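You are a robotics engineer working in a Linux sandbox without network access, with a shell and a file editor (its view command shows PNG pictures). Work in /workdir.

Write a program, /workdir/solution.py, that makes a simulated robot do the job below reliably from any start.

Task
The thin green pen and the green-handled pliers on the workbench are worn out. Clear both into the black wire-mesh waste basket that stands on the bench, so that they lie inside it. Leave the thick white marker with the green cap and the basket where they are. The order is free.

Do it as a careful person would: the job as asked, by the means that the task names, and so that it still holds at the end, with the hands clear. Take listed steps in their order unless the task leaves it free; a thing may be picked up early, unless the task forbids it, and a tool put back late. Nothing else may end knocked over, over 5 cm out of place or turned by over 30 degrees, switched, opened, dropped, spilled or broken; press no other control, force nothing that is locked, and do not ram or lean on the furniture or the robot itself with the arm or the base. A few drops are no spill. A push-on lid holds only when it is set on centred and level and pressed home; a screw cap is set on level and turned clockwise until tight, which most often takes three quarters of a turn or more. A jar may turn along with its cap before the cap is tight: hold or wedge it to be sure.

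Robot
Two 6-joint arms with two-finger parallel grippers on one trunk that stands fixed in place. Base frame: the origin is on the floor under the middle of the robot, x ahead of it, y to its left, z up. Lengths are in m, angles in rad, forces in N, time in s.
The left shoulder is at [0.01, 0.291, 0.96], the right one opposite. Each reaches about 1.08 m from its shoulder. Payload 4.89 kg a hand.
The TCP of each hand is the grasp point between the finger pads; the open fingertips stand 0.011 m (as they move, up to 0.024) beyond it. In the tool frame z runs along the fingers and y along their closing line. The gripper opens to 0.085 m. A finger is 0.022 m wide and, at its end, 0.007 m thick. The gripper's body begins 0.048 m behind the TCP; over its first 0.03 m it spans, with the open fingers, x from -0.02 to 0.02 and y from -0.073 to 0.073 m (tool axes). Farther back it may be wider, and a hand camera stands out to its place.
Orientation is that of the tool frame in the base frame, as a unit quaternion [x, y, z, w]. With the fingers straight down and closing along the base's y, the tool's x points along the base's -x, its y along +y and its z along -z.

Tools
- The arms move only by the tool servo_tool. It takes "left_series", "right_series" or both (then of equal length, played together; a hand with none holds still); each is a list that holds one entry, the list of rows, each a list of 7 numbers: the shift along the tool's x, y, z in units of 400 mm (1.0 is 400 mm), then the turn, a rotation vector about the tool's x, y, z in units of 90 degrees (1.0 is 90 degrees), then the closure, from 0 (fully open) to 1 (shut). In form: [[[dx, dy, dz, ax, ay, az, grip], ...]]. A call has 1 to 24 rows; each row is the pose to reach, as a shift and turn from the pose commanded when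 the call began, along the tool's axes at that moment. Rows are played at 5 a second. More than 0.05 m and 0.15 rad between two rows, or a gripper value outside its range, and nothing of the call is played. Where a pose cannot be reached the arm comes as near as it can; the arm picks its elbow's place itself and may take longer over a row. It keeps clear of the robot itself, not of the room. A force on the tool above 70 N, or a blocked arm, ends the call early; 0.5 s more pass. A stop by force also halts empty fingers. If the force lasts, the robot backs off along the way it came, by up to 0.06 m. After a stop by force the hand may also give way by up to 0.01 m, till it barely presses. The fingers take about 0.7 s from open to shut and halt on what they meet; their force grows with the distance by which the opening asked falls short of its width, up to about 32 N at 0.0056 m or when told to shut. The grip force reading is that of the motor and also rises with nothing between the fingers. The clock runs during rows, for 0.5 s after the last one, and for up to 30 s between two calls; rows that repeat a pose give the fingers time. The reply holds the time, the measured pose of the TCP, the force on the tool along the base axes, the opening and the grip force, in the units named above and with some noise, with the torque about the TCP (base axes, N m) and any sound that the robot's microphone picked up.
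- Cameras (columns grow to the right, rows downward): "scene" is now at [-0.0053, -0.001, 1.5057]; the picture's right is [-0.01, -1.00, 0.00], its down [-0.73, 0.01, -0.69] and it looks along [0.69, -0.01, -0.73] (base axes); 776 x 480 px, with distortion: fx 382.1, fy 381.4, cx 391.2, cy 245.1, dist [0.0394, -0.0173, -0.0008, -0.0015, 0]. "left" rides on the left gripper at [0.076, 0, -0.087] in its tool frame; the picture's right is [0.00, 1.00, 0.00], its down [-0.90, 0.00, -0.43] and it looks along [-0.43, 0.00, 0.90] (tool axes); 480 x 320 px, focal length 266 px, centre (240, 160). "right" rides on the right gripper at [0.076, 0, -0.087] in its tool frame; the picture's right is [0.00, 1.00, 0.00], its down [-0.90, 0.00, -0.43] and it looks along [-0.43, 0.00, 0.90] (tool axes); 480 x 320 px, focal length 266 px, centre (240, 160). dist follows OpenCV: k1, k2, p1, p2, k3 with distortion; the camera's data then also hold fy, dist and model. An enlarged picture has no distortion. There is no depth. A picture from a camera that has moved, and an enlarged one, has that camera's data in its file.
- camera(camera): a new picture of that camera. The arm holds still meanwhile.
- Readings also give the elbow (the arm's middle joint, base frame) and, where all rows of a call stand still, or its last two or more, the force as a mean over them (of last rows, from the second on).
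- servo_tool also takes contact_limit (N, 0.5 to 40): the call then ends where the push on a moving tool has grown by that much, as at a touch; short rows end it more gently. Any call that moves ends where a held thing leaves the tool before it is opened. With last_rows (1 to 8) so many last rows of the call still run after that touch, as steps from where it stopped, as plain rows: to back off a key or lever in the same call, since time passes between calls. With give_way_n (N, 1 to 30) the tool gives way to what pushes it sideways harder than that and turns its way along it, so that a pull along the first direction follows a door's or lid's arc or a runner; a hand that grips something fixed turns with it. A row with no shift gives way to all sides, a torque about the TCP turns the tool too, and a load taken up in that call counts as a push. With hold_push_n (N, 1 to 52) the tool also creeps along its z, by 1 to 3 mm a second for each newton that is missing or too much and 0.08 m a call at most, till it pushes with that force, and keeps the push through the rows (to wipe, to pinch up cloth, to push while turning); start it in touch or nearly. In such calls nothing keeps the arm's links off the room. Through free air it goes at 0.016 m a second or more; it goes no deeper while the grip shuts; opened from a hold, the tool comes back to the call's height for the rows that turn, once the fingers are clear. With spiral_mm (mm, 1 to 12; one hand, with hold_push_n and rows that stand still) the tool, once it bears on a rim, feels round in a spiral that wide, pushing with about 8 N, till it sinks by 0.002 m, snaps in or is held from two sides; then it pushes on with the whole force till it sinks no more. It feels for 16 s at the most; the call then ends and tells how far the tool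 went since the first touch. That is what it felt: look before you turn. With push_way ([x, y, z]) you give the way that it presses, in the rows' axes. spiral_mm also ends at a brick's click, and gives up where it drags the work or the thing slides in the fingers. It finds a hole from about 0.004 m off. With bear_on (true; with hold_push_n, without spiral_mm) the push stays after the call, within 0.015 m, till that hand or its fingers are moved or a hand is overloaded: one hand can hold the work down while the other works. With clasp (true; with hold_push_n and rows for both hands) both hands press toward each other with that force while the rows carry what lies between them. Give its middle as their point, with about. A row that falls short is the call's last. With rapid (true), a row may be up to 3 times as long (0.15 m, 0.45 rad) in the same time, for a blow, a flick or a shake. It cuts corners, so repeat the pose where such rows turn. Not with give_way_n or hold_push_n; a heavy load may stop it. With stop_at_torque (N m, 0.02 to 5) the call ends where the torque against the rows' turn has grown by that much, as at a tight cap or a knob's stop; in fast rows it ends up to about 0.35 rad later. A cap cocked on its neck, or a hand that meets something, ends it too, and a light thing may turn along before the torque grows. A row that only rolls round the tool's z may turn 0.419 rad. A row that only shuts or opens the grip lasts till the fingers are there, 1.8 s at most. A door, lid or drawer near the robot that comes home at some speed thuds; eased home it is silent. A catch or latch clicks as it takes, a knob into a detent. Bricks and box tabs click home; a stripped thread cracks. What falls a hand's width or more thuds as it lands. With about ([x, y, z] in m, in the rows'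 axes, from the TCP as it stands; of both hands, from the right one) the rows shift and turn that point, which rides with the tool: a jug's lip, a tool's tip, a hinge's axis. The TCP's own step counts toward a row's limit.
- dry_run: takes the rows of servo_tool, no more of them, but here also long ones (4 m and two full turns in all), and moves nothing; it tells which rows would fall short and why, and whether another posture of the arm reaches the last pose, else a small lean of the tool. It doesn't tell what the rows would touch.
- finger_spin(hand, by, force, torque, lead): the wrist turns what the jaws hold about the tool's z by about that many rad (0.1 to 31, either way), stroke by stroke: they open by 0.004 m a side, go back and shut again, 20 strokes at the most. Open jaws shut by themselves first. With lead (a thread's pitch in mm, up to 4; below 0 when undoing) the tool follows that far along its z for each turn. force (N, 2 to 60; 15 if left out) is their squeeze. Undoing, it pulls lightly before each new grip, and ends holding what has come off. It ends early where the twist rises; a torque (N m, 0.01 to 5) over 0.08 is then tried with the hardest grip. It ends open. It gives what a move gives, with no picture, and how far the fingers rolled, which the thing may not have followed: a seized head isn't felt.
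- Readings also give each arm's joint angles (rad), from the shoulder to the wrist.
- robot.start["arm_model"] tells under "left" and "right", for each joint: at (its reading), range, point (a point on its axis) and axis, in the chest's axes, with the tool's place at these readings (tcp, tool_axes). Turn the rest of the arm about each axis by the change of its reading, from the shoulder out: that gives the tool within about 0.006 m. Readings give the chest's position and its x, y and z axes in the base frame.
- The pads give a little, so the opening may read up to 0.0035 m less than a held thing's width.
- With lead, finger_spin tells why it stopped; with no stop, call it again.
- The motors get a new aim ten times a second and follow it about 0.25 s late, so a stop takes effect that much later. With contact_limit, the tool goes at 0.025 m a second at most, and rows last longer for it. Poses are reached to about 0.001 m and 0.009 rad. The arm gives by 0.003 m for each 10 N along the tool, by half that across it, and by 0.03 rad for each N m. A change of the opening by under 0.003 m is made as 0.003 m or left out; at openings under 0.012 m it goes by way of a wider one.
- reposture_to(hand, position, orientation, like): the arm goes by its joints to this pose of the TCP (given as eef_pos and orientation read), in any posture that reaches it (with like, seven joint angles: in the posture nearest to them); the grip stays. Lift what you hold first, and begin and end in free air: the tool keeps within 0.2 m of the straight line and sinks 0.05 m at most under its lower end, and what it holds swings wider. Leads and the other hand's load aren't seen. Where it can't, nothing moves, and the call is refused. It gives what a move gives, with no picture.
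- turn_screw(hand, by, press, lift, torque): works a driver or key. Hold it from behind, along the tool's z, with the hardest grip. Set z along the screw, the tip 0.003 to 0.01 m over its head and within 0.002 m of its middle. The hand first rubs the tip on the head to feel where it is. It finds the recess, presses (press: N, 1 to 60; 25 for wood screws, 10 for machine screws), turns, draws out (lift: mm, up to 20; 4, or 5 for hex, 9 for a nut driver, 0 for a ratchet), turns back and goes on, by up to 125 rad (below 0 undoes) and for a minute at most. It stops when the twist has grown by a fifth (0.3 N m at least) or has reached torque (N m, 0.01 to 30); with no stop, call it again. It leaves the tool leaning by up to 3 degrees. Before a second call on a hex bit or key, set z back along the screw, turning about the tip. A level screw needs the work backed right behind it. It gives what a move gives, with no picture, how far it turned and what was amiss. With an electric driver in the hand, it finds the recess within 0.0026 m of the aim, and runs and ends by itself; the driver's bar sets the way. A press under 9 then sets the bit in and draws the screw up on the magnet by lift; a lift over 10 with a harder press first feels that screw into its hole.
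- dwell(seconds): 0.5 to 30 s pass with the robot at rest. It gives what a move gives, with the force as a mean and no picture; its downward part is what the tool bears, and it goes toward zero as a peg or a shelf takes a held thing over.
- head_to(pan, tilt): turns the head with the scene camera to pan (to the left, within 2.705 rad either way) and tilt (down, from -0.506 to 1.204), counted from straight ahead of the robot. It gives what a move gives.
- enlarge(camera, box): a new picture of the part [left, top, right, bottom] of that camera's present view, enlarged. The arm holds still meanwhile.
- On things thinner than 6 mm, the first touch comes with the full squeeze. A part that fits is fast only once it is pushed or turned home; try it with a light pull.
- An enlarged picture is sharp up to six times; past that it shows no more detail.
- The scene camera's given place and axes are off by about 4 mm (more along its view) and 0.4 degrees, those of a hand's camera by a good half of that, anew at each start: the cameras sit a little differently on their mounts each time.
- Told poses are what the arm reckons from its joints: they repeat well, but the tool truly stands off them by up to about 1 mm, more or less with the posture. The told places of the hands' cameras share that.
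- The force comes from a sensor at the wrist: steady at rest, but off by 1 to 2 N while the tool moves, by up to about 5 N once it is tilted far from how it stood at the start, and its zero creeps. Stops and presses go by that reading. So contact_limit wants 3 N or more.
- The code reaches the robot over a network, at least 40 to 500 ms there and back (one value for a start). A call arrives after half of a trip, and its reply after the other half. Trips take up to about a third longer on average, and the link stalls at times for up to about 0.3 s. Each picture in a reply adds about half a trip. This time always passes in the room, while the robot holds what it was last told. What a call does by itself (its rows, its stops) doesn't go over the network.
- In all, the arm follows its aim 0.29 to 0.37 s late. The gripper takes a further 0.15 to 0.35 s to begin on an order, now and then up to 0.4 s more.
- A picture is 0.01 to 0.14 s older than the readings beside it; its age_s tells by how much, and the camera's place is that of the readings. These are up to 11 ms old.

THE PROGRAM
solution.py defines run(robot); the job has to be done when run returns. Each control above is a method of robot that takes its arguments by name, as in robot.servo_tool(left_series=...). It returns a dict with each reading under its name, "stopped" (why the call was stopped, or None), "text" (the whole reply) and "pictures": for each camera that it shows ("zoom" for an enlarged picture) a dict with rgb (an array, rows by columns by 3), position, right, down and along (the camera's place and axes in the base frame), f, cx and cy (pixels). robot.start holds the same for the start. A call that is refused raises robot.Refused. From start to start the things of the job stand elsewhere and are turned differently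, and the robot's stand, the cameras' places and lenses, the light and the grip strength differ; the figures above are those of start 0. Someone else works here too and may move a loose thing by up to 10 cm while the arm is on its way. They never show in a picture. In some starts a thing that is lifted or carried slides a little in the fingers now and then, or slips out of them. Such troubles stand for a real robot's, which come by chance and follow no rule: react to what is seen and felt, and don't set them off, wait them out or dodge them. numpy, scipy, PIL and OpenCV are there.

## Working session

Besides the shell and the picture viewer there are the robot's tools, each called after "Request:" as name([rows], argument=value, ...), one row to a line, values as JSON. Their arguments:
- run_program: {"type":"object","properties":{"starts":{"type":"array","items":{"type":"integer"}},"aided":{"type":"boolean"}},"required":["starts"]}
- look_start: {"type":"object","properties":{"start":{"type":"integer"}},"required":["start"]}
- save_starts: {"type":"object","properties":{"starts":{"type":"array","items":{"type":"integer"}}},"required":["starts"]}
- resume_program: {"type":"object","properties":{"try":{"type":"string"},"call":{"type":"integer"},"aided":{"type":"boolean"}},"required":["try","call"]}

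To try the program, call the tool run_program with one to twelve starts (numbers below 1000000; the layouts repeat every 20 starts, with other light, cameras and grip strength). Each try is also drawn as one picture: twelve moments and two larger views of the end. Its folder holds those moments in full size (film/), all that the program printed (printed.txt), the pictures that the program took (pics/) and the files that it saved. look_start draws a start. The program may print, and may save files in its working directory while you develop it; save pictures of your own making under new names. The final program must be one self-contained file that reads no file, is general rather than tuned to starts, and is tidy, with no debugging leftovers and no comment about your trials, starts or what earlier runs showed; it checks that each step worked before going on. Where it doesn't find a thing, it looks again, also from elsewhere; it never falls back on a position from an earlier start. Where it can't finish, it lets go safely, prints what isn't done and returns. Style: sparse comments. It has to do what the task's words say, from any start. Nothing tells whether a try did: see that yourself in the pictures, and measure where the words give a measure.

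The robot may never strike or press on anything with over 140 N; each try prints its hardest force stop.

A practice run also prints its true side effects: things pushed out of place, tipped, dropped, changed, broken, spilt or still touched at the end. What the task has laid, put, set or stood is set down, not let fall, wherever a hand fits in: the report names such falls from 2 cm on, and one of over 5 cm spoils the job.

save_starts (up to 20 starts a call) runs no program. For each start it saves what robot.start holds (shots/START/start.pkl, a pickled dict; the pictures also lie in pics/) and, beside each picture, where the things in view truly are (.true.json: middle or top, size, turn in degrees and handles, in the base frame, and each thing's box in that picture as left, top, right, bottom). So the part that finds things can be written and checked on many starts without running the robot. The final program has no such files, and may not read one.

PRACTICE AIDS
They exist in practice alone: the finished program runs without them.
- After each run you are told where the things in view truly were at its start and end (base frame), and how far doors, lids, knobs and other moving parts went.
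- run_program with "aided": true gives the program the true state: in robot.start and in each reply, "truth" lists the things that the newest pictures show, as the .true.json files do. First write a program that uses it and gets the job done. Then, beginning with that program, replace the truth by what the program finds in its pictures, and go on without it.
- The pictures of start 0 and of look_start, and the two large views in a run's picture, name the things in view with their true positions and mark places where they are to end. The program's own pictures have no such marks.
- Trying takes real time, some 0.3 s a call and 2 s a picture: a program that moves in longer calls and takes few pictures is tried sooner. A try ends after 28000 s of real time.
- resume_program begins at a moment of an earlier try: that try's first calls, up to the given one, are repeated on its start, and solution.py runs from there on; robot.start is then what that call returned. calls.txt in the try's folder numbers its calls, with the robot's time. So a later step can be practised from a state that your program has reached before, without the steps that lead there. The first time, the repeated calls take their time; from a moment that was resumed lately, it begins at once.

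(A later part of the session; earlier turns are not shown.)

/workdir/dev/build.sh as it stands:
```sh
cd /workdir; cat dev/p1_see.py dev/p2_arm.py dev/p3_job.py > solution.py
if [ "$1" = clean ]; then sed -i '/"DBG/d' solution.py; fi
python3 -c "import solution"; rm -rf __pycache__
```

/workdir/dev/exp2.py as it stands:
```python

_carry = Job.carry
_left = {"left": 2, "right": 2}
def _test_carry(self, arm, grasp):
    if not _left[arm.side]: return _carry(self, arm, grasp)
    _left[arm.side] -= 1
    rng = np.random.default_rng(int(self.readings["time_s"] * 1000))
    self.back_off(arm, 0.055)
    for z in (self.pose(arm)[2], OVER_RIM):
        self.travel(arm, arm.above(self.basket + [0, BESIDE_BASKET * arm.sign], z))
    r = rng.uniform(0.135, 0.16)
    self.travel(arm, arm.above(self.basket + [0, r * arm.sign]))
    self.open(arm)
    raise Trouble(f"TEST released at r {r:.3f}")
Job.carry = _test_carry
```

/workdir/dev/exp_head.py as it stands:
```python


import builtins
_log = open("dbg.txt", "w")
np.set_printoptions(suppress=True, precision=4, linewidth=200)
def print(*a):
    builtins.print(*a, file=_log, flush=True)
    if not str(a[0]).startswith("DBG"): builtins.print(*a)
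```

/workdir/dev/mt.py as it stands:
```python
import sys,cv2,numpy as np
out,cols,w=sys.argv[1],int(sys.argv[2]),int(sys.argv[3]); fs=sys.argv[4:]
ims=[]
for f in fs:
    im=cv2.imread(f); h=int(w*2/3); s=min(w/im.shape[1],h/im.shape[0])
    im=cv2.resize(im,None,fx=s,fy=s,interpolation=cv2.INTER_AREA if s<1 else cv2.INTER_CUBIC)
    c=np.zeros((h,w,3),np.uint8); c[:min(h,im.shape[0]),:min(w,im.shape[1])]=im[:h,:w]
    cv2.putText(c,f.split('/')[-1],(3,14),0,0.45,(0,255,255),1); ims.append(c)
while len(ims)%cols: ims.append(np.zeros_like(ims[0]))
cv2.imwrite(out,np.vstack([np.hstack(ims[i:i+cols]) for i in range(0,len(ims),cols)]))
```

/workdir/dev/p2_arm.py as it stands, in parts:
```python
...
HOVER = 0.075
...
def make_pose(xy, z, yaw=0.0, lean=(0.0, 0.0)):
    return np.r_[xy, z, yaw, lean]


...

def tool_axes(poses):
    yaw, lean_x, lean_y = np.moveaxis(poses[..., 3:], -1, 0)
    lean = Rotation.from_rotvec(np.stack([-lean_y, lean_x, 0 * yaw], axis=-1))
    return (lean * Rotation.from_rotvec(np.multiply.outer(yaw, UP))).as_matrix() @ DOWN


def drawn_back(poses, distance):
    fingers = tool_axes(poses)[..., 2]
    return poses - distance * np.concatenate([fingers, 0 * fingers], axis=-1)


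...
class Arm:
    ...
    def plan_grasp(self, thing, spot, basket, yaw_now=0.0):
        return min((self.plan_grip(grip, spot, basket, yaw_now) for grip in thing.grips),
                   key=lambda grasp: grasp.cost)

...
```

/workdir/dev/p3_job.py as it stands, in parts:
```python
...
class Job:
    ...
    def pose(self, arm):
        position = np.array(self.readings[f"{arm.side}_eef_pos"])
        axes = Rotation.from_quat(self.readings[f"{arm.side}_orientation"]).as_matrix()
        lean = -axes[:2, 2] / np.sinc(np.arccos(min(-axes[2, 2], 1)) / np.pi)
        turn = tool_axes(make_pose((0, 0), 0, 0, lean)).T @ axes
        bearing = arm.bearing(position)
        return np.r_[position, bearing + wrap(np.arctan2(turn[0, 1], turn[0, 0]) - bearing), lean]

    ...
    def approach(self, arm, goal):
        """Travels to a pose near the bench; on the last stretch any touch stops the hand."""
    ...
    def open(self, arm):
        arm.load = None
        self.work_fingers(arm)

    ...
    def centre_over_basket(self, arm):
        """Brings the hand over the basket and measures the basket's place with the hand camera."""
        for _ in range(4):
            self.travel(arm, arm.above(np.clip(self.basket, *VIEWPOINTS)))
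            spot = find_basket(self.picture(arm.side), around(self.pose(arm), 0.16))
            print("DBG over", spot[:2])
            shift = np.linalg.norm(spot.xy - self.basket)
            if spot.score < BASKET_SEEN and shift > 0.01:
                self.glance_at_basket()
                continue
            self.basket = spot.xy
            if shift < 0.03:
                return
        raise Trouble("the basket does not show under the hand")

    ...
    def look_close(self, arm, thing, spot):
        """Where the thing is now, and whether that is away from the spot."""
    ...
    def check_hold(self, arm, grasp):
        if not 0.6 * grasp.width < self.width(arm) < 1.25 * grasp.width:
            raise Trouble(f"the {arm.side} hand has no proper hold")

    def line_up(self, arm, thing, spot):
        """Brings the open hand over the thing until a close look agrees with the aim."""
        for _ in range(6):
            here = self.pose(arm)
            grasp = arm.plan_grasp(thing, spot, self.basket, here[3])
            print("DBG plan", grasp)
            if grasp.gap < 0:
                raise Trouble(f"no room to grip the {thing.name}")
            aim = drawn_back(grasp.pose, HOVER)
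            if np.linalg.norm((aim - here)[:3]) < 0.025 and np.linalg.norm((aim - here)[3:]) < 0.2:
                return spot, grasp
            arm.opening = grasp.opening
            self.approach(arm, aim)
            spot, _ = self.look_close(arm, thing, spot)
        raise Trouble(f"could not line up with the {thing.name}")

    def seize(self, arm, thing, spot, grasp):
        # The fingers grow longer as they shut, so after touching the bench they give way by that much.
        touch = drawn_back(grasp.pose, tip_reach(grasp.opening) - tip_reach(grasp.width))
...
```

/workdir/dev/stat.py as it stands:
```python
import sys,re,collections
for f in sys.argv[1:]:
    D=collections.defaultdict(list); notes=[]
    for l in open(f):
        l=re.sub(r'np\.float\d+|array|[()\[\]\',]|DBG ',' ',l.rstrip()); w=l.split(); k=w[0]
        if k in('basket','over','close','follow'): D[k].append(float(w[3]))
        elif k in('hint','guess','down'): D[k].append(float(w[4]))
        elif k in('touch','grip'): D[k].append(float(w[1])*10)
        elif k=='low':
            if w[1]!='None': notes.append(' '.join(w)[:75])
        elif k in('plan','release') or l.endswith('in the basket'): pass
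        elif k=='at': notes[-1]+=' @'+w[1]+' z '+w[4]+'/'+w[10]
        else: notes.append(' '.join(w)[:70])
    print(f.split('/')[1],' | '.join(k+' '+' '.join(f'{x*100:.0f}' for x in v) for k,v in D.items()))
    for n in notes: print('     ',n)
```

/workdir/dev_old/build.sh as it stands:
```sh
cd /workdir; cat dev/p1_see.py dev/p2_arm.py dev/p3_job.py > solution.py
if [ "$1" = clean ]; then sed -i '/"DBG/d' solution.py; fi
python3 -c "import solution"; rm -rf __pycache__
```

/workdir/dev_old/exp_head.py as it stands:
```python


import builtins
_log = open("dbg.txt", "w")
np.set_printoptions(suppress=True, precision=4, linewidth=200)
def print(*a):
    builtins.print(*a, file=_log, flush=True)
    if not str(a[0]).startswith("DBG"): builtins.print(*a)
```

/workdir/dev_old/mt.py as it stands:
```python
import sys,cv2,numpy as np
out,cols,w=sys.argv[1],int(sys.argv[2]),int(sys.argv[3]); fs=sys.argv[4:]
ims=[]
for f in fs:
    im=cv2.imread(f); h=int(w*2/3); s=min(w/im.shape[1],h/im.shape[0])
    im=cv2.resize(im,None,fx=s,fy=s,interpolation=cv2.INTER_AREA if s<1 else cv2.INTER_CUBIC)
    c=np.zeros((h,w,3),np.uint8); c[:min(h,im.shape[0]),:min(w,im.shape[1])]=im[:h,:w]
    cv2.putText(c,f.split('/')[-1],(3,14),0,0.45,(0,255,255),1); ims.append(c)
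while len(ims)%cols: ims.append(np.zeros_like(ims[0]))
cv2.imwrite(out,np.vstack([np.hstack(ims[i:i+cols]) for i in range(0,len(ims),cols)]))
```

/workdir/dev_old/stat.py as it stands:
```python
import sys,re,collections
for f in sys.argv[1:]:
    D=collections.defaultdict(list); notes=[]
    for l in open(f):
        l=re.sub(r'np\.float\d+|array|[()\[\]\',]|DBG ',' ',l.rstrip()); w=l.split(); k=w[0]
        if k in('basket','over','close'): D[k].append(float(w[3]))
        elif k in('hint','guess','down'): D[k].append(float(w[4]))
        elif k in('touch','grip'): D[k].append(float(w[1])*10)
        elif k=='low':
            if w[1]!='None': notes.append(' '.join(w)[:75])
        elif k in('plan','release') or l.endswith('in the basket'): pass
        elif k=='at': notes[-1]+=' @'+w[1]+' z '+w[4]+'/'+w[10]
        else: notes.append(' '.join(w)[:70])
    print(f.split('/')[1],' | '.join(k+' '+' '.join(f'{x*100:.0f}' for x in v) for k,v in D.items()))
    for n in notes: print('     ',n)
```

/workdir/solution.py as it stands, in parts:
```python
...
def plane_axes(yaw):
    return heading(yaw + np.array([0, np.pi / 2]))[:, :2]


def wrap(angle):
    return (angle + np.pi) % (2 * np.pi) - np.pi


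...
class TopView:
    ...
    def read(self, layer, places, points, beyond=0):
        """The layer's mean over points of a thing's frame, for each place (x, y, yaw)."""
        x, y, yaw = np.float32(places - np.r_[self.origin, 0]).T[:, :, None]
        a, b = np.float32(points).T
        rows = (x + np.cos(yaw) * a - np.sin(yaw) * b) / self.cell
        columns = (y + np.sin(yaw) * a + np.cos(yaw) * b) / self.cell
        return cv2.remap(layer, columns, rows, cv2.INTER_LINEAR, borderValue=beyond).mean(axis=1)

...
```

```bash
cd /workdir && sh dev/build.sh && cat dev/exp_head.py dev/exp2.py >> solution.py
```

```text
(no output)
```

Request:
run_program(starts=[0,12,13,6], aided=true)

```text
start 0: the program ran to its end; ended at 562 s after 295 calls; force stops 0; side effects: none; picture: runs/012_start0/film.png
truly, at the start (base frame, m): pen middle [0.598, -0.374, 0.785], turned -93.0 degrees; waste paper basket middle [0.683, -0.034, 0.925], turned -172.0 degrees; pliers middle [0.714, 0.348, 0.788], turned -177.0 degrees
truly, at the end (base frame, m): pen middle [0.659, -0.065, 0.789], turned 173.0 degrees; waste paper basket middle [0.683, -0.034, 0.925], turned -172.0 degrees; pliers middle [0.669, -0.03, 0.792], turned -171.0 degrees
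truly, parts that move: sprung holder jaw slides from 0 (shut) to 10 (open) mm: -0.2 at the start, -0.2 to -0.2 on the way, -0.2 at the end; kitchen scale tare button slides from 0 (shut) to 2 (open) mm: -0 at the start, -0 to -0 on the way, -0 at the end; top drawer unit drawer slides from 0 (shut) to 328 (open) mm: 0 at the start, 0 to 0 on the way, 0 at the end; small carton flap turns from 0 (shut) to 88 (open) degrees: 0 at the start, 0 to 0 on the way, 0 at the end; test button slides from 0 (shut) to 2 (open) mm: -0 at the start, -0 to -0 on the way, -0 at the end; tester lid turns from 0 (shut) to 95 (open) degrees: -0 at the start, -0 to -0 on the way, -0 at the end; flash button slides from 0 (shut) to 2 (open) mm: -0 at the start, -0 to -0 on the way, -0 at the end; tester pressure plate slides from 0 (shut) to 12 (open) mm: -0 at the start, -0 to -0 on the way, -0 at the end
Setback: the place of the pen has changed
Setback: TEST released at r 0.148
Setback: the right hand has no proper hold
Setback: the right hand has no proper hold
Setback: the right hand has no proper hold
Setback: TEST released at r 0.138
Setback: TEST released at r 0.156
Setback: TEST released at r 0.145
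pen: in the basket
pliers: in the basket

start 12: the program ran to its end; ended at 644 s after 279 calls; force stops 0; side effects: none; picture: runs/012_start12/film.png
truly, at the start (base frame, m): pen middle [0.667, -0.199, 0.785], turned 51.0 degrees; waste paper basket middle [0.72, 0.05, 0.925], turned -90.0 degrees; pliers middle [0.722, 0.383, 0.788], turned 144.0 degrees
truly, at the end (base frame, m): pen middle [0.7, 0.022, 0.788], turned -16.0 degrees; waste paper basket middle [0.72, 0.05, 0.925], turned -90.0 degrees; pliers middle [0.705, 0.066, 0.792], turned -178.0 degrees
truly, parts that move: sprung holder jaw slides from 0 (shut) to 10 (open) mm: -0.2 at the start, -0.2 to -0.2 on the way, -0.2 at the end; small carton flap turns from 0 (shut) to 88 (open) degrees: 0 at the start, 0 to 0 on the way, 0 at the end; brass wool slides from 0 (shut) to 8 (open) mm: -0 at the start, -0 to -0 on the way, -0 at the end; test button slides from 0 (shut) to 2 (open) mm: -0 at the start, -0 to -0 on the way, -0 at the end; flash button slides from 0 (shut) to 2 (open) mm: -0 at the start, -0 to -0 on the way, -0 at the end; tester lid turns from 0 (shut) to 95 (open) degrees: -0 at the start, -0 to -0 on the way, -0 at the end; tester pressure plate slides from 0 (shut) to 12 (open) mm: -0 at the start, -0 to -0 on the way, -0 at the end; voltage dial turns from 0 (shut) to 270 (open) degrees: 0 at the start, 0 to 0 on the way, 0 at the end
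Setback: lost sight of the pen
Setback: TEST released at r 0.158
Setback: TEST released at r 0.160
Setback: could not line up with the pen
Setback: the place of the pen has changed
Setback: stopped in row 6 (right hand): the held thing left the tool; the commanded pose is now the measured one
Setback: stopped in row 9 (left hand): the held thing left the tool; the commanded pose is now the measured one
Setback: stopped in row 6 (left hand): the held thing left the tool; the commanded pose is now the measured one
pen: in the basket
pliers: in the basket

start 13: the program ran to its end; ended at 617 s after 322 calls; force stops 0; side effects: open bag was pushed out of place; picture: runs/012_start13/film.png
truly, at the start (base frame, m): pen middle [0.82, -0.228, 0.785], turned 136.0 degrees; waste paper basket middle [0.77, 0.0, 0.925], turned -90.0 degrees; pliers middle [0.789, 0.46, 0.788], turned 2.0 degrees
truly, at the end (base frame, m): pen middle [0.756, -0.039, 0.789], turned -177.0 degrees; waste paper basket middle [0.772, -0.008, 0.925], turned -91.0 degrees; pliers middle [0.767, 0.009, 0.792], turned 0.0 degrees
truly, parts that move: sprung holder jaw slides from 0 (shut) to 10 (open) mm: -0.2 at the start, -0.2 to -0.2 on the way, -0.2 at the end; small carton flap turns from 0 (shut) to 88 (open) degrees: 0 at the start, 0 to 0 on the way, 0 at the end; brass wool slides from 0 (shut) to 8 (open) mm: -0 at the start, -0 to -0 on the way, -0 at the end; top drawer unit drawer slides from 0 (shut) to 328 (open) mm: 0 at the start, 0 to 0 on the way, 0 at the end; tester lid turns from 0 (shut) to 95 (open) degrees: -0 at the start, -0 to -0 on the way, -0 at the end; test button slides from 0 (shut) to 2 (open) mm: -0 at the start, -0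 to -0 on the way, -0 at the end; tester pressure plate slides from 0 (shut) to 12 (open) mm: -0 at the start, -0 to -0 on the way, -0 at the end; voltage dial turns from 0 (shut) to 270 (open) degrees: 0 at the start, 0 to 0 on the way, 0 at the end
Setback: the place of the pen has changed
Setback: TEST released at r 0.154
Setback: TEST released at r 0.150
Setback: TEST released at r 0.141
Setback: TEST released at r 0.156
pen: in the basket
pliers: in the basket

start 6: the program ran to its end; ended at 533 s after 274 calls; force stops 0; side effects: none; picture: runs/012_start6/film.png
truly, at the start (base frame, m): pen middle [0.589, -0.205, 0.785], turned 43.0 degrees; waste paper basket middle [0.67, 0.0, 0.925], turned -90.0 degrees; pliers middle [0.661, 0.298, 0.788], turned 52.0 degrees
truly, at the end (base frame, m): pen middle [0.641, -0.014, 0.79], turned -169.0 degrees; waste paper basket middle [0.669, 0.0, 0.925], turned -90.0 degrees; pliers middle [0.662, 0.013, 0.792], turned 3.0 degrees; marker pen middle [0.66, -0.43, 0.789], turned -10.0 degrees
truly, parts that move: sprung holder jaw slides from 0 (shut) to 10 (open) mm: -0.2 at the start, -0.2 to -0.2 on the way, -0.2 at the end; small carton flap turns from 0 (shut) to 88 (open) degrees: 0 at the start, 0 to 0 on the way, 0 at the end; top drawer unit drawer slides from 0 (shut) to 328 (open) mm: 0 at the start, 0 to 0 on the way, 0 at the end; brass wool slides from 0 (shut) to 8 (open) mm: -0 at the start, -0 to -0 on the way, -0 at the end; flash button slides from 0 (shut) to 2 (open) mm: -0 at the start, -0 to -0 on the way, -0 at the end; test button slides from 0 (shut) to 2 (open) mm: -0 at the start, -0 to -0 on the way, -0 at the end; tester lid turns from 0 (shut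) to 95 (open) degrees: -0 at the start, -0 to -0 on the way, -0 at the end; tester pressure plate slides from 0 (shut) to 12 (open) mm: -0 at the start, -0 to -0 on the way, -0 at the end
Setback: TEST released at r 0.142
Setback: the place of the pen has changed
Setback: TEST released at r 0.148
Setback: stopped in row 6 (left hand): the held thing left the tool; the commanded pose is now the measured one
Setback: stopped in row 4 (left hand): the held thing left the tool; the commanded pose is now the measured one
Setback: stopped in row 6 (left hand): the held thing left the tool; the commanded pose is now the measured one
Setback: stopped in row 6 (left hand): the held thing left the tool; the commanded pose is now the measured one
pen: in the basket
pliers: in the basket
```

```bash
cd /workdir; c(){ sed -E 's/np\.(float[0-9]+)?//g; s/array//g; s/DBG //; s/([0-9]\.[0-9]{3})[0-9]+/\1/g; s/[][(),]//g; s/ +/ /g'; }; echo ==0; grep -B7 "no proper hold" runs/012_start0/dbg.txt | grep -E "plan|grip|follow" | c; echo ==12; grep -B19 "could not line" runs/012_start12/dbg.txt | grep -v close| c; echo ==13; grep -E "down|Setback|grip" runs/012_start13/dbg.txt | c | cut -c1-60; grep -B3 touch runs/012_start13/dbg.txt | grep plan | c
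```

```text
==0
plan Graspcost=9.898 gap=0.011 pose= 0.739 -0.202 0.807 -0.019 0.449 -0.053 width=0.01 opening=0.033 firm=False_
follow 0.680 -0.193 0.913 3.132 0.0
follow 0.680 -0.193 0.908 3.132 0.0
grip 0.012 0.000 -0.001 -0.000 0.000 -0.001 -0.003 -0.2 0.0 0.1
plan Graspcost=7.382 gap=0.004 pose= 0.712 -0.208 0.808 -0.087 0.291 -0.115 width=0.01 opening=0.033 firm=True_
follow 0.679 -0.196 0.900 3.044 0.0
follow 0.679 -0.195 0.889 3.034 0.0
grip 0.012 -0.000 0.000 -0.000 -0.005 0.007 -0.004 -0.4 -0.2 0.8
plan Graspcost=4.372 gap=0.013 pose= 0.712 -0.215 0.808 -0.157 0.282 -0.135 width=0.01 opening=0.033 firm=True_
follow 0.679 -0.201 0.911 2.984 0.0
follow 0.679 -0.201 0.897 2.994 0.0
grip 0.012 0.000 -0.000 -0. -0.005 0.005 -0.000 -0.3 0.1 0.6
==12
down pen 0.716 -0.108 0.914 -0.074 0.0
plan Graspcost=10.024 gap=0.012 pose= 0.655 -0.111 0.807 -0.074 -0.601 -0.000 width=0.01 opening=0.033 firm=False_
follow 0.716 -0.108 0.849 -0.084 0.0
plan Graspcost=9.763 gap=0.003 pose= 0.756 -0.120 0.808 -0.084 0.291 -0.114 width=0.01 opening=0.033 firm=True_
follow 0.716 -0.108 0.914 -0.074 0.0
plan Graspcost=10.013 gap=0.012 pose= 0.655 -0.111 0.807 -0.074 -0.601 -0.000 width=0.01 opening=0.033 firm=False_
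follow 0.716 -0.109 0.830 -0.094 0.0
plan Graspcost=7.081 gap=0.005 pose= 0.755 -0.121 0.808 -0.094 0.290 -0.117 width=0.01 opening=0.033 firm=True_
follow 0.716 -0.108 0.910 -0.074 0.0
plan Graspcost=10.015 gap=0.012 pose= 0.655 -0.111 0.807 -0.074 -0.601 -0.000 width=0.01 opening=0.033 firm=False_
follow 0.716 -0.108 0.839 -0.084 0.0
plan Graspcost=9.748 gap=0.003 pose= 0.756 -0.120 0.808 -0.084 0.291 -0.114 width=0.01 opening=0.033 firm=True_
follow 0.716 -0.108 0.914 -0.074 0.0
Setback: could not line up with the pen
==13
down pen 0.815 -0.226 0.896 2.370 0.0
Setback: the place of the pen has changed
down pen 0.754 -0.177 0.898 2.369 0.0
grip 0.012 0.000 0.000 -0.000 0.000 0.002 -0.002 -0.1 -0.1 0
Setback: TEST released at r 0.154
down pen 0.769 -0.143 0.883 -2.980 0.0
grip 0.009 -0.000 -0.000 0.000 0.000 -0.003 0.004 -0.2 -0.4 
down pen 0.762 -0.250 0.889 -2.914 0.0
grip 0.009 0.000 0.000 -0.000 -0.003 0.002 -0.001 0.0 0.5 0.
Setback: TEST released at r 0.150
down pen 0.783 -0.158 0.918 -2.449 0.0
grip 0.009 -0.000 -0.000 -0. 0.002 -0.004 -0.007 0.2 0.2 0.5
down pliers 0.789 0.467 0.882 0.040 0.0
grip 0.049 -0.000 -0.000 -0.000 -0.002 0.005 0.004 -0.3 0.9 
Setback: TEST released at r 0.141
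down pliers 0.761 0.128 0.887 0.161 0.0
grip 0.014 0.000 -0.001 0.000 -0.002 0.007 0.002 0.8 -1.8 0.
down pliers 0.782 0.235 0.903 0.321 0.220
grip 0.047 0.000 -0.001 0.001 -0.000 -0. -0. -0.6 -0.8 1.3
down pliers 0.779 0.246 0.890 0.322 0.0
grip 0.049 -0. 0.000 -0.000 -0.002 0.005 -0.009 0.0 -0.6 2.3
Setback: TEST released at r 0.156
down pliers 0.836 0.138 0.898 -0.134 0.069
grip 0.014 -0.000 -0.000 -0. 0.003 0.001 0. -0.3 -1.3 -0.7
down pliers 0.778 0.236 0.904 -0.020 0.220
grip 0.047 0.000 0.000 -0.000 0.004 0.008 0.001 -0.5 0.9 -0.
down pliers 0.782 0.240 0.891 0.041 0.0
grip 0.049 -0. -0. -0. 0.008 0.002 0. -0.3 0.5 -0.2
plan Graspcost=3.375 gap=0.027 pose= 0.779 -0.200 0.807 -0.772 0.214 -0.209 width=0.01 opening=0.033 firm=True_
plan Graspcost=10.034 gap=0.013 pose= 0.724 -0.162 0.807 0.171 -0.583 -0.146 width=0.01 opening=0.033 firm=False_
plan Graspcost=2.228 gap=0.054 pose= 0.762 -0.252 0.804 0.237 0. 0. width=0.01 opening=0.033 firm=True_
plan Graspcost=3.435 gap=0.032 pose= 0.755 -0.184 0.807 0.691 -0.231 -0.191 width=0.01 opening=0.033 firm=True_
plan Graspcost=2.257 gap=0.051 pose=0.793 0.469 0.801 0.04 0. 0. width=0.049 opening=0.072 firm=True_
plan Graspcost=9.871 gap=0.013 pose= 0.682 0.144 0.806 0.161 -0.592 -0.096 width=0.013 opening=0.036 firm=False_
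plan Graspcost=7.627 gap=0.052 pose=0.804 0.245 0.802 0.331 0. 0. width=0.042 opening=0.085 firm=False_
plan Graspcost=2.308 gap=0.051 pose=0.782 0.249 0.801 0.322 0. 0. width=0.049 opening=0.072 firm=True_
plan Graspcost=9.611 gap=0.014 pose= 0.776 0.183 0.807 -0.224 -0.292 0.066 width=0.013 opening=0.036 firm=False_
plan Graspcost=7.588 gap=0.051 pose= 0.802 0.237 0.802 -0.030 0. 0. width=0.042 opening=0.085 firm=False_
plan Graspcost=2.296 gap=0.051 pose=0.786 0.242 0.801 0.041 0. 0. width=0.049 opening=0.072 firm=True_
```

View /workdir/runs/012_start13/film.png

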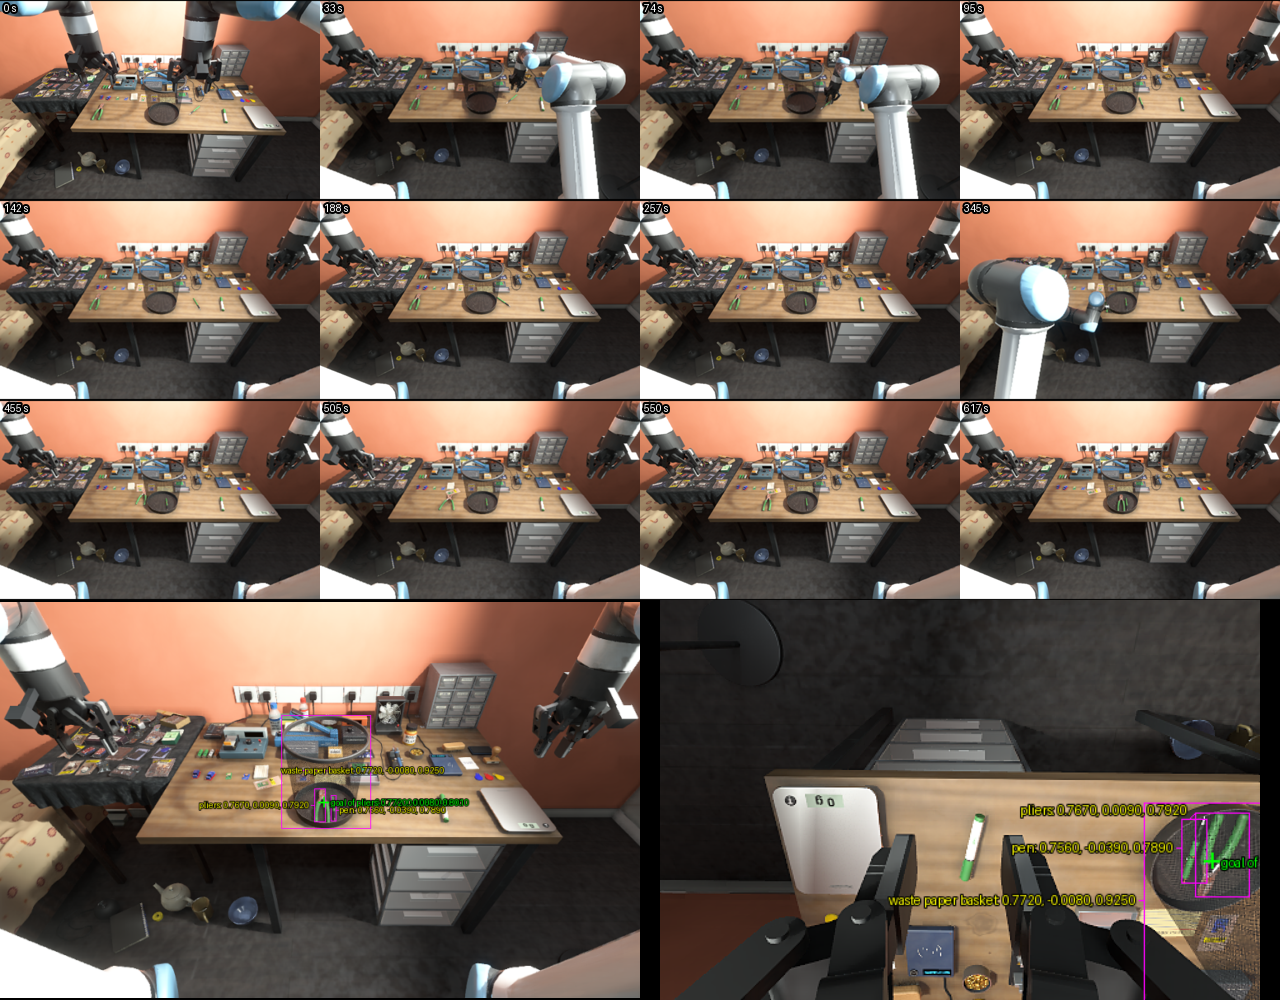

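```bash
cd /workdir && python3 - <<'E'
def sub(f,a,b):
    s=open(f).read(); assert s.count(a)==1,(f,a,s.count(a)); open(f,'w').write(s.replace(a,b))
f='dev/p2_arm.py'
sub(f,'''def tool_axes(poses):''','''def moved_with(pose, old, new):
    """The pose, kept in its place on a thing whose spot has been corrected."""
    turn = wrap(new.yaw - old.yaw)
    axes = plane_axes(turn)
    return make_pose(new.xy + (pose[:2] - old.xy) @ axes, pose[2], pose[3] + turn, pose[4:] @ axes)


def tool_axes(poses):''')
f='dev/p3_job.py'
sub(f,'''        for _ in range(6):
            here = self.pose(arm)
            grasp = arm.plan_grasp(thing, spot, self.basket, here[3])
''','''        for _ in range(4):
            grasp = arm.plan_grasp(thing, spot, self.basket, self.pose(arm)[3])
''')
sub(f,'''            aim = drawn_back(grasp.pose, HOVER)
            if np.linalg.norm((aim - here)[:3]) < 0.025 and np.linalg.norm((aim - here)[3:]) < 0.2:
                return spot, grasp
            arm.opening = grasp.opening
            self.approach(arm, aim)
            spot, _ = self.look_close(arm, thing, spot)
''','''            arm.opening = grasp.opening
            self.approach(arm, drawn_back(grasp.pose, HOVER))
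            seen, moved = self.look_close(arm, thing, spot)
            if not moved:
                return seen, grasp._replace(pose=moved_with(grasp.pose, spot, seen))
            spot = seen
''')
sub(f,"< 1.25 * grasp.width:","< 1.15 * grasp.width + 0.004:")
E
sh dev/build.sh && cat dev/exp_head.py >> solution.py
```

```text
(no output)
```

Request:
run_program(starts=[116,117,118,119,120,141,162,184])

```text
start 116: the program ran to its end; ended at 159 s after 72 calls; force stops 0; side effects: none; picture: runs/013_start116/film.png
truly, at the start (base frame, m): pen middle [0.735, -0.275, 0.785], turned 31.0 degrees; waste paper basket middle [0.72, 0.0, 0.925], turned -90.0 degrees; pliers middle [0.816, 0.371, 0.788], turned 92.0 degrees
truly, at the end (base frame, m): pen middle [0.698, -0.034, 0.788], turned 3.0 degrees; waste paper basket middle [0.72, 0.0, 0.925], turned -90.0 degrees; pliers middle [0.704, 0.014, 0.792], turned -178.0 degrees
truly, parts that move: sprung holder jaw slides from 0 (shut) to 10 (open) mm: -0.2 at the start, -0.2 to -0.2 on the way, -0.2 at the end; brass wool slides from 0 (shut) to 8 (open) mm: -0 at the start, -0 to -0 on the way, -0 at the end; small carton flap turns from 0 (shut) to 88 (open) degrees: 0 at the start, 0 to 0 on the way, 0 at the end; test button slides from 0 (shut) to 2 (open) mm: -0 at the start, -0 to -0 on the way, -0 at the end; flash button slides from 0 (shut) to 2 (open) mm: -0 at the start, -0 to -0 on the way, -0 at the end; tester lid turns from 0 (shut) to 95 (open) degrees: -0 at the start, -0 to -0 on the way, -0 at the end; tester pressure plate slides from 0 (shut) to 12 (open) mm: -0 at the start, -0 to -0 on the way, -0 at the end; voltage dial turns from 0 (shut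) to 270 (open) degrees: 0 at the start, 0 to 0 on the way, 0 at the end
pen: in the basket
pliers: in the basket

start 117: the program ran to its end; ended at 974 s after 449 calls; force stops 0; side effects: none; picture: runs/013_start117/film.png
truly, at the start (base frame, m): pen middle [0.712, -0.377, 0.785], turned -3.0 degrees; waste paper basket middle [0.67, 0.0, 0.925], turned -90.0 degrees; pliers middle [0.713, 0.32, 0.788], turned -34.0 degrees
truly, at the end (base frame, m): pen middle [0.712, -0.377, 0.785], turned -3.0 degrees; waste paper basket middle [0.67, 0.0, 0.925], turned -90.0 degrees; pliers middle [0.656, -0.015, 0.792], turned -15.0 degrees; marker pen middle [0.66, -0.43, 0.789], turned -10.0 degrees
truly, parts that move: sealer arm turns from -28 (shut) to 0 (open) degrees: -28 at the start, -28 to -28 on the way, -28 at the end; sealer timer turns from 0 (shut) to 270 (open) degrees: 0 at the start, 0 to 0 on the way, 0 at the end; small carton flap turns from 0 (shut) to 88 (open) degrees: 0 at the start, 0 to 0 on the way, 0 at the end; voltage dial turns from 0 (shut) to 270 (open) degrees: 0 at the start, 0 to 0 on the way, 0 at the end; flash button slides from 0 (shut) to 2 (open) mm: -0 at the start, -0 to -0 on the way, -0 at the end; test button slides from 0 (shut) to 2 (open) mm: -0 at the start, -0 to -0 on the way, -0 at the end; tester power switch turns from 0 (shut) to 50 (open) degrees: -0 at the start, -0 to -0 on the way, -0 at the end; sprung holder jaw slides from 0 (shut) to 10 (open) mm: -0.2 at the start, -0.2 to -0.2 on the way, -0.2 at the end
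Cannot see the pen.
Setback: lost sight of the pliers
Setback: stopped in row 12 (left hand): the held thing left the tool; the commanded pose is now the measured one
Setback: lost sight of the pen
Setback: lost sight of the pen
Setback: lost sight of the pen
Setback: lost sight of the pen
Setback: lost sight of the pen
Setback: lost sight of the pen
Setback: lost sight of the pen
Setback: lost sight of the pen
Setback: lost sight of the pen
Setback: lost sight of the pen
pen: NOT DONE
pliers: in the basket

start 118: the program ran to its end; ended at 177 s after 72 calls; force stops 0; side effects: none; picture: runs/013_start118/film.png
truly, at the start (base frame, m): pen middle [0.727, -0.309, 0.785], turned -159.0 degrees; waste paper basket middle [0.72, 0.0, 0.925], turned -90.0 degrees; pliers middle [0.667, 0.472, 0.788], turned -78.0 degrees
truly, at the end (base frame, m): pen middle [0.701, -0.07, 0.789], turned 164.0 degrees; waste paper basket middle [0.72, 0.0, 0.925], turned -90.0 degrees; pliers middle [0.711, -0.012, 0.792], turned -4.0 degrees
truly, parts that move: sprung holder jaw slides from 0 (shut) to 10 (open) mm: -0.2 at the start, -0.2 to -0.2 on the way, -0.2 at the end; brass wool slides from 0 (shut) to 8 (open) mm: -0 at the start, -0 to -0 on the way, -0 at the end; top drawer unit drawer slides from 0 (shut) to 328 (open) mm: 0 at the start, 0 to 0 on the way, 0 at the end; small carton flap turns from 0 (shut) to 88 (open) degrees: 0 at the start, 0 to 0 on the way, 0 at the end; tester lid turns from 0 (shut) to 95 (open) degrees: -0 at the start, -0 to -0 on the way, -0 at the end; test button slides from 0 (shut) to 2 (open) mm: -0 at the start, -0 to -0 on the way, -0 at the end; tester pressure plate slides from 0 (shut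) to 12 (open) mm: -0 at the start, -0 to -0 on the way, -0 at the end; voltage dial turns from 0 (shut) to 270 (open) degrees: 0 at the start, 0 to 0 on the way, 0 at the end
pen: in the basket
pliers: in the basket

start 119: the program ran to its end; ended at 153 s after 72 calls; force stops 0; side effects: none; picture: runs/013_start119/film.png
truly, at the start (base frame, m): pen middle [0.913, -0.377, 0.785], turned -172.0 degrees; waste paper basket middle [0.72, 0.05, 0.925], turned -90.0 degrees; pliers middle [0.663, 0.473, 0.788], turned -79.0 degrees
truly, at the end (base frame, m): pen middle [0.736, 0.02, 0.789], turned -179.0 degrees; waste paper basket middle [0.72, 0.05, 0.925], turned -90.0 degrees; pliers middle [0.709, 0.042, 0.792], turned 1.0 degrees
truly, parts that move: enrol button slides from 0 (shut) to 2 (open) mm: -0 at the start, -0 to -0 on the way, -0 at the end; brass wool slides from 0 (shut) to 8 (open) mm: -0 at the start, -0 to -0 on the way, -0 at the end; sprung holder jaw slides from 0 (shut) to 10 (open) mm: -0.2 at the start, -0.2 to -0.2 on the way, -0.2 at the end; small carton flap turns from 0 (shut) to 88 (open) degrees: 0 at the start, 0 to 0 on the way, 0 at the end; test button slides from 0 (shut) to 2 (open) mm: -0 at the start, -0 to -0 on the way, -0 at the end; tester lid turns from 0 (shut) to 95 (open) degrees: -0 at the start, -0 to -0 on the way, -0 at the end; flash button slides from 0 (shut) to 2 (open) mm: -0 at the start, -0 to -0 on the way, -0 at the end; tester pressure plate slides from 0 (shut) to 12 (open) mm: -0 at the start, -0 to -0 on the way, -0 at the end
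pen: in the basket
pliers: in the basket

start 120: the program ran to its end; ended at 211 s after 97 calls; force stops 0; side effects: none; picture: runs/013_start120/film.png
truly, at the start (base frame, m): pen middle [0.598, -0.374, 0.785], turned -93.0 degrees; waste paper basket middle [0.683, -0.034, 0.925], turned -172.0 degrees; pliers middle [0.714, 0.347, 0.788], turned -177.0 degrees
truly, at the end (base frame, m): pen middle [0.663, -0.064, 0.789], turned -177.0 degrees; waste paper basket middle [0.683, -0.034, 0.925], turned -172.0 degrees; pliers middle [0.668, -0.004, 0.792], turned -178.0 degrees
truly, parts that move: sprung holder jaw slides from 0 (shut) to 10 (open) mm: -0.2 at the start, -0.2 to -0.2 on the way, -0.2 at the end; kitchen scale tare button slides from 0 (shut) to 2 (open) mm: -0 at the start, -0 to -0 on the way, -0 at the end; top drawer unit drawer slides from 0 (shut) to 328 (open) mm: 0 at the start, 0 to 0 on the way, 0 at the end; small carton flap turns from 0 (shut) to 88 (open) degrees: 0 at the start, 0 to 0 on the way, 0 at the end; test button slides from 0 (shut) to 2 (open) mm: -0 at the start, -0 to -0 on the way, -0 at the end; tester lid turns from 0 (shut) to 95 (open) degrees: -0 at the start, -0 to -0 on the way, -0 at the end; flash button slides from 0 (shut) to 2 (open) mm: -0 at the start, -0 to -0 on the way, -0 at the end; tester pressure plate slides from 0 (shut) to 12 (open) mm: -0 at the start, -0 to -0 on the way, -0 at the end
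Setback: stopped in row 6 (left hand): the held thing left the tool; the commanded pose is now the measured one
pen: in the basket
pliers: in the basket

start 141: the program ran to its end; ended at 205 s after 98 calls; force stops 0; side effects: none; picture: runs/013_start141/film.png
truly, at the start (base frame, m): pen middle [0.753, -0.176, 0.785], turned 98.0 degrees; waste paper basket middle [0.77, 0.05, 0.925], turned -90.0 degrees; pliers middle [0.77, 0.424, 0.788], turned -19.0 degrees
truly, at the end (base frame, m): pen middle [0.765, 0.017, 0.788], turned 1.0 degrees; waste paper basket middle [0.77, 0.05, 0.925], turned -90.0 degrees; pliers middle [0.761, 0.054, 0.792], turned 0.0 degrees
truly, parts that move: sprung holder jaw slides from 0 (shut) to 10 (open) mm: -0.2 at the start, -0.2 to -0.2 on the way, -0.2 at the end; small carton flap turns from 0 (shut) to 88 (open) degrees: 0 at the start, 0 to 0 on the way, 0 at the end; brass wool slides from 0 (shut) to 8 (open) mm: -0 at the start, -0 to -0 on the way, -0 at the end; test button slides from 0 (shut) to 2 (open) mm: -0 at the start, -0 to -0 on the way, -0 at the end; flash button slides from 0 (shut) to 2 (open) mm: -0 at the start, -0 to -0 on the way, -0 at the end; tester lid turns from 0 (shut) to 95 (open) degrees: -0 at the start, -0 to -0 on the way, -0 at the end; tester pressure plate slides from 0 (shut) to 12 (open) mm: -0 at the start, -0 to -0 on the way, -0 at the end; voltage dial turns from 0 (shut) to 270 (open) degrees: 0 at the start, 0 to 0 on the way, 0 at the end
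Setback: stopped in row 6 (right hand): the held thing left the tool; the commanded pose is now the measured one
pen: in the basket
pliers: in the basket

start 162: the program ran to its end; ended at 168 s after 72 calls; force stops 0; side effects: none; picture: runs/013_start162/film.png
truly, at the start (base frame, m): pen middle [0.649, -0.201, 0.785], turned -36.0 degrees; waste paper basket middle [0.72, 0.05, 0.925], turned -90.0 degrees; pliers middle [0.653, 0.416, 0.788], turned -108.0 degrees
truly, at the end (base frame, m): pen middle [0.699, 0.019, 0.789], turned 0.0 degrees; waste paper basket middle [0.72, 0.05, 0.925], turned -90.0 degrees; pliers middle [0.703, 0.059, 0.792], turned -178.0 degrees
truly, parts that move: sprung holder jaw slides from 0 (shut) to 10 (open) mm: -0.2 at the start, -0.2 to -0.2 on the way, -0.2 at the end; small carton flap turns from 0 (shut) to 88 (open) degrees: 0 at the start, 0 to 0 on the way, 0 at the end; top drawer unit drawer slides from 0 (shut) to 328 (open) mm: 0 at the start, 0 to 0 on the way, 0 at the end; brass wool slides from 0 (shut) to 8 (open) mm: -0 at the start, -0 to -0 on the way, -0 at the end; test button slides from 0 (shut) to 2 (open) mm: -0 at the start, -0 to -0 on the way, -0 at the end; flash button slides from 0 (shut) to 2 (open) mm: -0 at the start, -0 to -0 on the way, -0 at the end; tester lid turns from 0 (shut) to 95 (open) degrees: -0 at the start, -0 to -0 on the way, -0 at the end; tester pressure plate slides from 0 (shut) to 12 (open) mm: -0 at the start, -0 to -0 on the way, -0 at the end
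pen: in the basket
pliers: in the basket

start 184: the program ran to its end; ended at 212 s after 89 calls; force stops 0; side effects: none; picture: runs/013_start184/film.png
truly, at the start (base frame, m): pen middle [0.684, -0.254, 0.785], turned 50.0 degrees; waste paper basket middle [0.72, 0.0, 0.925], turned -90.0 degrees; pliers middle [0.749, 0.191, 0.788], turned 180.0 degrees
truly, at the end (base frame, m): pen middle [0.712, 0.032, 0.789], turned -18.0 degrees; waste paper basket middle [0.72, 0.0, 0.925], turned -90.0 degrees; pliers middle [0.729, 0.034, 0.796], turned 173.0 degrees
truly, parts that move: sprung holder jaw slides from 0 (shut) to 10 (open) mm: -0.2 at the start, -0.2 to -0.2 on the way, -0.2 at the end; small carton flap turns from 0 (shut) to 88 (open) degrees: 0 at the start, 0 to 0 on the way, 0 at the end; brass wool slides from 0 (shut) to 8 (open) mm: -0 at the start, -0 to -0 on the way, -0 at the end; flash button slides from 0 (shut) to 2 (open) mm: -0 at the start, -0 to -0 on the way, -0 at the end; test button slides from 0 (shut) to 2 (open) mm: -0 at the start, -0 to -0 on the way, -0 at the end; tester lid turns from 0 (shut) to 95 (open) degrees: -0 at the start, -0 to -0 on the way, -0 at the end; voltage dial turns from 0 (shut) to 270 (open) degrees: 0 at the start, 0 to 0 on the way, 0 at the end; tester pressure plate slides from 0 (shut) to 12 (open) mm: -0 at the start, -0 to -0 on the way, -0 at the end
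Setback: the place of the pen has changed
pen: in the basket
pliers: in the basket
```

```bash
cd /workdir && python3 dev/stat.py runs/013_*/dbg.txt | grep -v Setback | cut -c1-420; c(){ sed -E 's/np\.(float[0-9]+)?//g; s/array//g; s/DBG //; s/([0-9]\.[0-9]{3})[0-9]+/\1/g; s/[][(),]//g; s/ +/ /g'; }; grep -E "(hint|guess|down) pen|close|lost" runs/013_start117/dbg.txt | c | head -44; P=runs/013_start117/pics; ls $P | grep png | head -14 | tr '\n' ' '; python3 dev/mt.py dev/a.png 2 600 $P/006_scene.png $P/007_zoom.png $P/014_right.png $P/015_zoom.png
```

```text
013_start116 basket 55 | hint 80 58 | over 96 75 80 70 | guess 88 77 77 58 | down 91 87 | close 91 90 90 90 91 88 | follow 90 90 89 90 90 88 | touch -1 -0 | grip 10 50
013_start117 basket 90 | hint 88 65 65 63 86 88 88 88 88 88 88 88 88 88 88 | over 99 99 101 100 58 95 96 97 100 97 97 98 96 99 98 98 | guess 28 46 22 67 37 33 22 13 86 84 85 77 39 83 21 66 29 36 90 40 83 22 64 30 36 90 39 83 21 65 32 40 90 40 83 21 66 40 37 90 39 83 23 63 35 45 90 37 82 22 62 29 46 90 40 83 23 67 29 40 89 38 82 22 66 29 33 90 39 83 21 64 29 37 90 38 82 21 66 32 40 90 | down 22 10 24 25 30 42 17 14 89
      Cannot see the pen.
      pen: NOT DONE
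013_start118 basket 80 | hint 83 62 | over 84 78 86 49 | guess 86 78 88 72 | down 91 90 | close 91 72 64 88 89 89 | follow 91 79 72 88 86 86 | touch -1 0 | grip 10 50
013_start119 basket 73 | hint 81 68 | over 87 68 100 59 | guess 88 79 88 76 | down 91 90 | close 92 69 70 90 89 89 | follow 91 78 74 89 89 89 | touch -0 -0 | grip 10 49
013_start120 basket 86 | hint 77 83 80 | over 86 73 95 93 75 | guess 86 84 85 84 73 | down 88 90 90 | close 90 90 88 90 89 86 90 89 87 | follow 90 91 89 90 89 85 89 89 86 | touch -1 -1 -1 | grip 10 50 50
013_start141 basket 69 | hint 75 88 58 | over 62 63 58 80 50 | guess 89 89 79 81 67 | down 92 84 88 | close 91 91 91 86 84 83 87 88 88 | follow 91 90 91 88 84 84 86 88 87 | touch 0 0 0 | grip 10 10 50
013_start162 basket 76 | hint 87 81 | over 81 75 95 69 | guess 89 81 90 73 | down 86 91 | close 88 82 77 91 89 86 | follow 88 85 86 90 89 85 | touch -0 -0 | grip 10 50
013_start184 basket 67 | hint 77 78 88 | over 87 82 79 85 72 | guess 88 87 75 88 71 | down 92 92 91 | close 92 69 90 90 90 90 90 82 | follow 92 0 90 90 90 90 90 81 | touch -0 0 | grip 10 53
hint pen 0.715 -0.381 0.877 -0.046 0.0
guess pen 0.919 -0.126 0.284 0.765 0.0
down pen 0.920 -0.124 0.222 0.752 0.0
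guess pen 0.686 0.318 0.461 -0.671 0.0
down pen 0.839 0.341 0.095 -1.543 0.0
guess pen 0.923 -0.142 0.219 1.100 0.0
down pen 0.899 -0.140 0.237 2.088 0.0
guess pen 1.144 0.694 0.667 -1.557 0.0
down pen 1.155 0.732 0.249 2.463 0.0
guess pen 1.137 0.333 0.373 -1.616 0.0
down pen 1.140 0.339 0.301 1.382 0.0
guess pen 1.133 0.34 0.332 -1.550 0.0
down pen 1.131 0.354 0.417 -1.738 0.0
guess pen 0.892 -0.167 0.223 -2.309 0.0
down pen 0.891 -0.169 0.169 -2.302 0.0
guess pen 0.885 -0.164 0.126 -2.510 0.0
down pen 0.890 -0.125 0.135 2.235 0.0
close 0.717 0.329 0.879 -0.590 0.010
close 0.638 0.329 0.492 -1.443 0.149
Setback: lost sight of the pliers
close 0.637 0.335 0.908 -1.315 0.229
close 0.638 0.330 0.857 -1.322 0.220
close 0.639 0.33 0.856 -1.315 0.220
close 0.673 0.246 0.889 -1.308 0.010
close 0.673 0.248 0.853 -1.302 0.010
close 0.673 0.251 0.865 -1.301 0.019
hint pen 0.715 -0.381 0.879 -0.046 0.0
guess pen 0.648 -0.027 0.393 -0.330 0.0
down pen 0.590 -0.014 0.519 3.021 0.0
guess pen 0.716 -0.380 0.827 -0.053 0.0
down pen 0.556 -0.540 0.0 0.0 0.0
guess pen 0.923 -0.141 0.211 1.113 0.0
down pen 0.898 -0.139 0.231 2.074 0.0
guess pen 1.144 0.694 0.655 -1.516 0.0
down pen 1.188 0.703 0.252 -0.697 0.0
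guess pen 0.902 -0.136 0.292 2.040 0.0
down pen 0.903 -0.137 0.297 2.054 0.0
guess pen 1.133 0.359 0.359 -1.625 0.0
down pen 1.131 0.351 0.347 -1.759 0.0
guess pen 0.715 -0.379 0.899 -0.054 0.0
down pen 0.714 -0.379 0.914 -0.047 0.0
close 0.895 -0.165 0.144 -3.055 0.0
Setback: lost sight of the pen
hint pen 0.715 -0.381 0.877 -0.046 0.0
000_left.png 000_right.png 000_scene.png 005_scene.png 006_scene.png 007_zoom.png 008_zoom.png 009_zoom.png 012_right.png 014_right.png 015_zoom.png 018_right.png 019_zoom.png 024_left.png 
```

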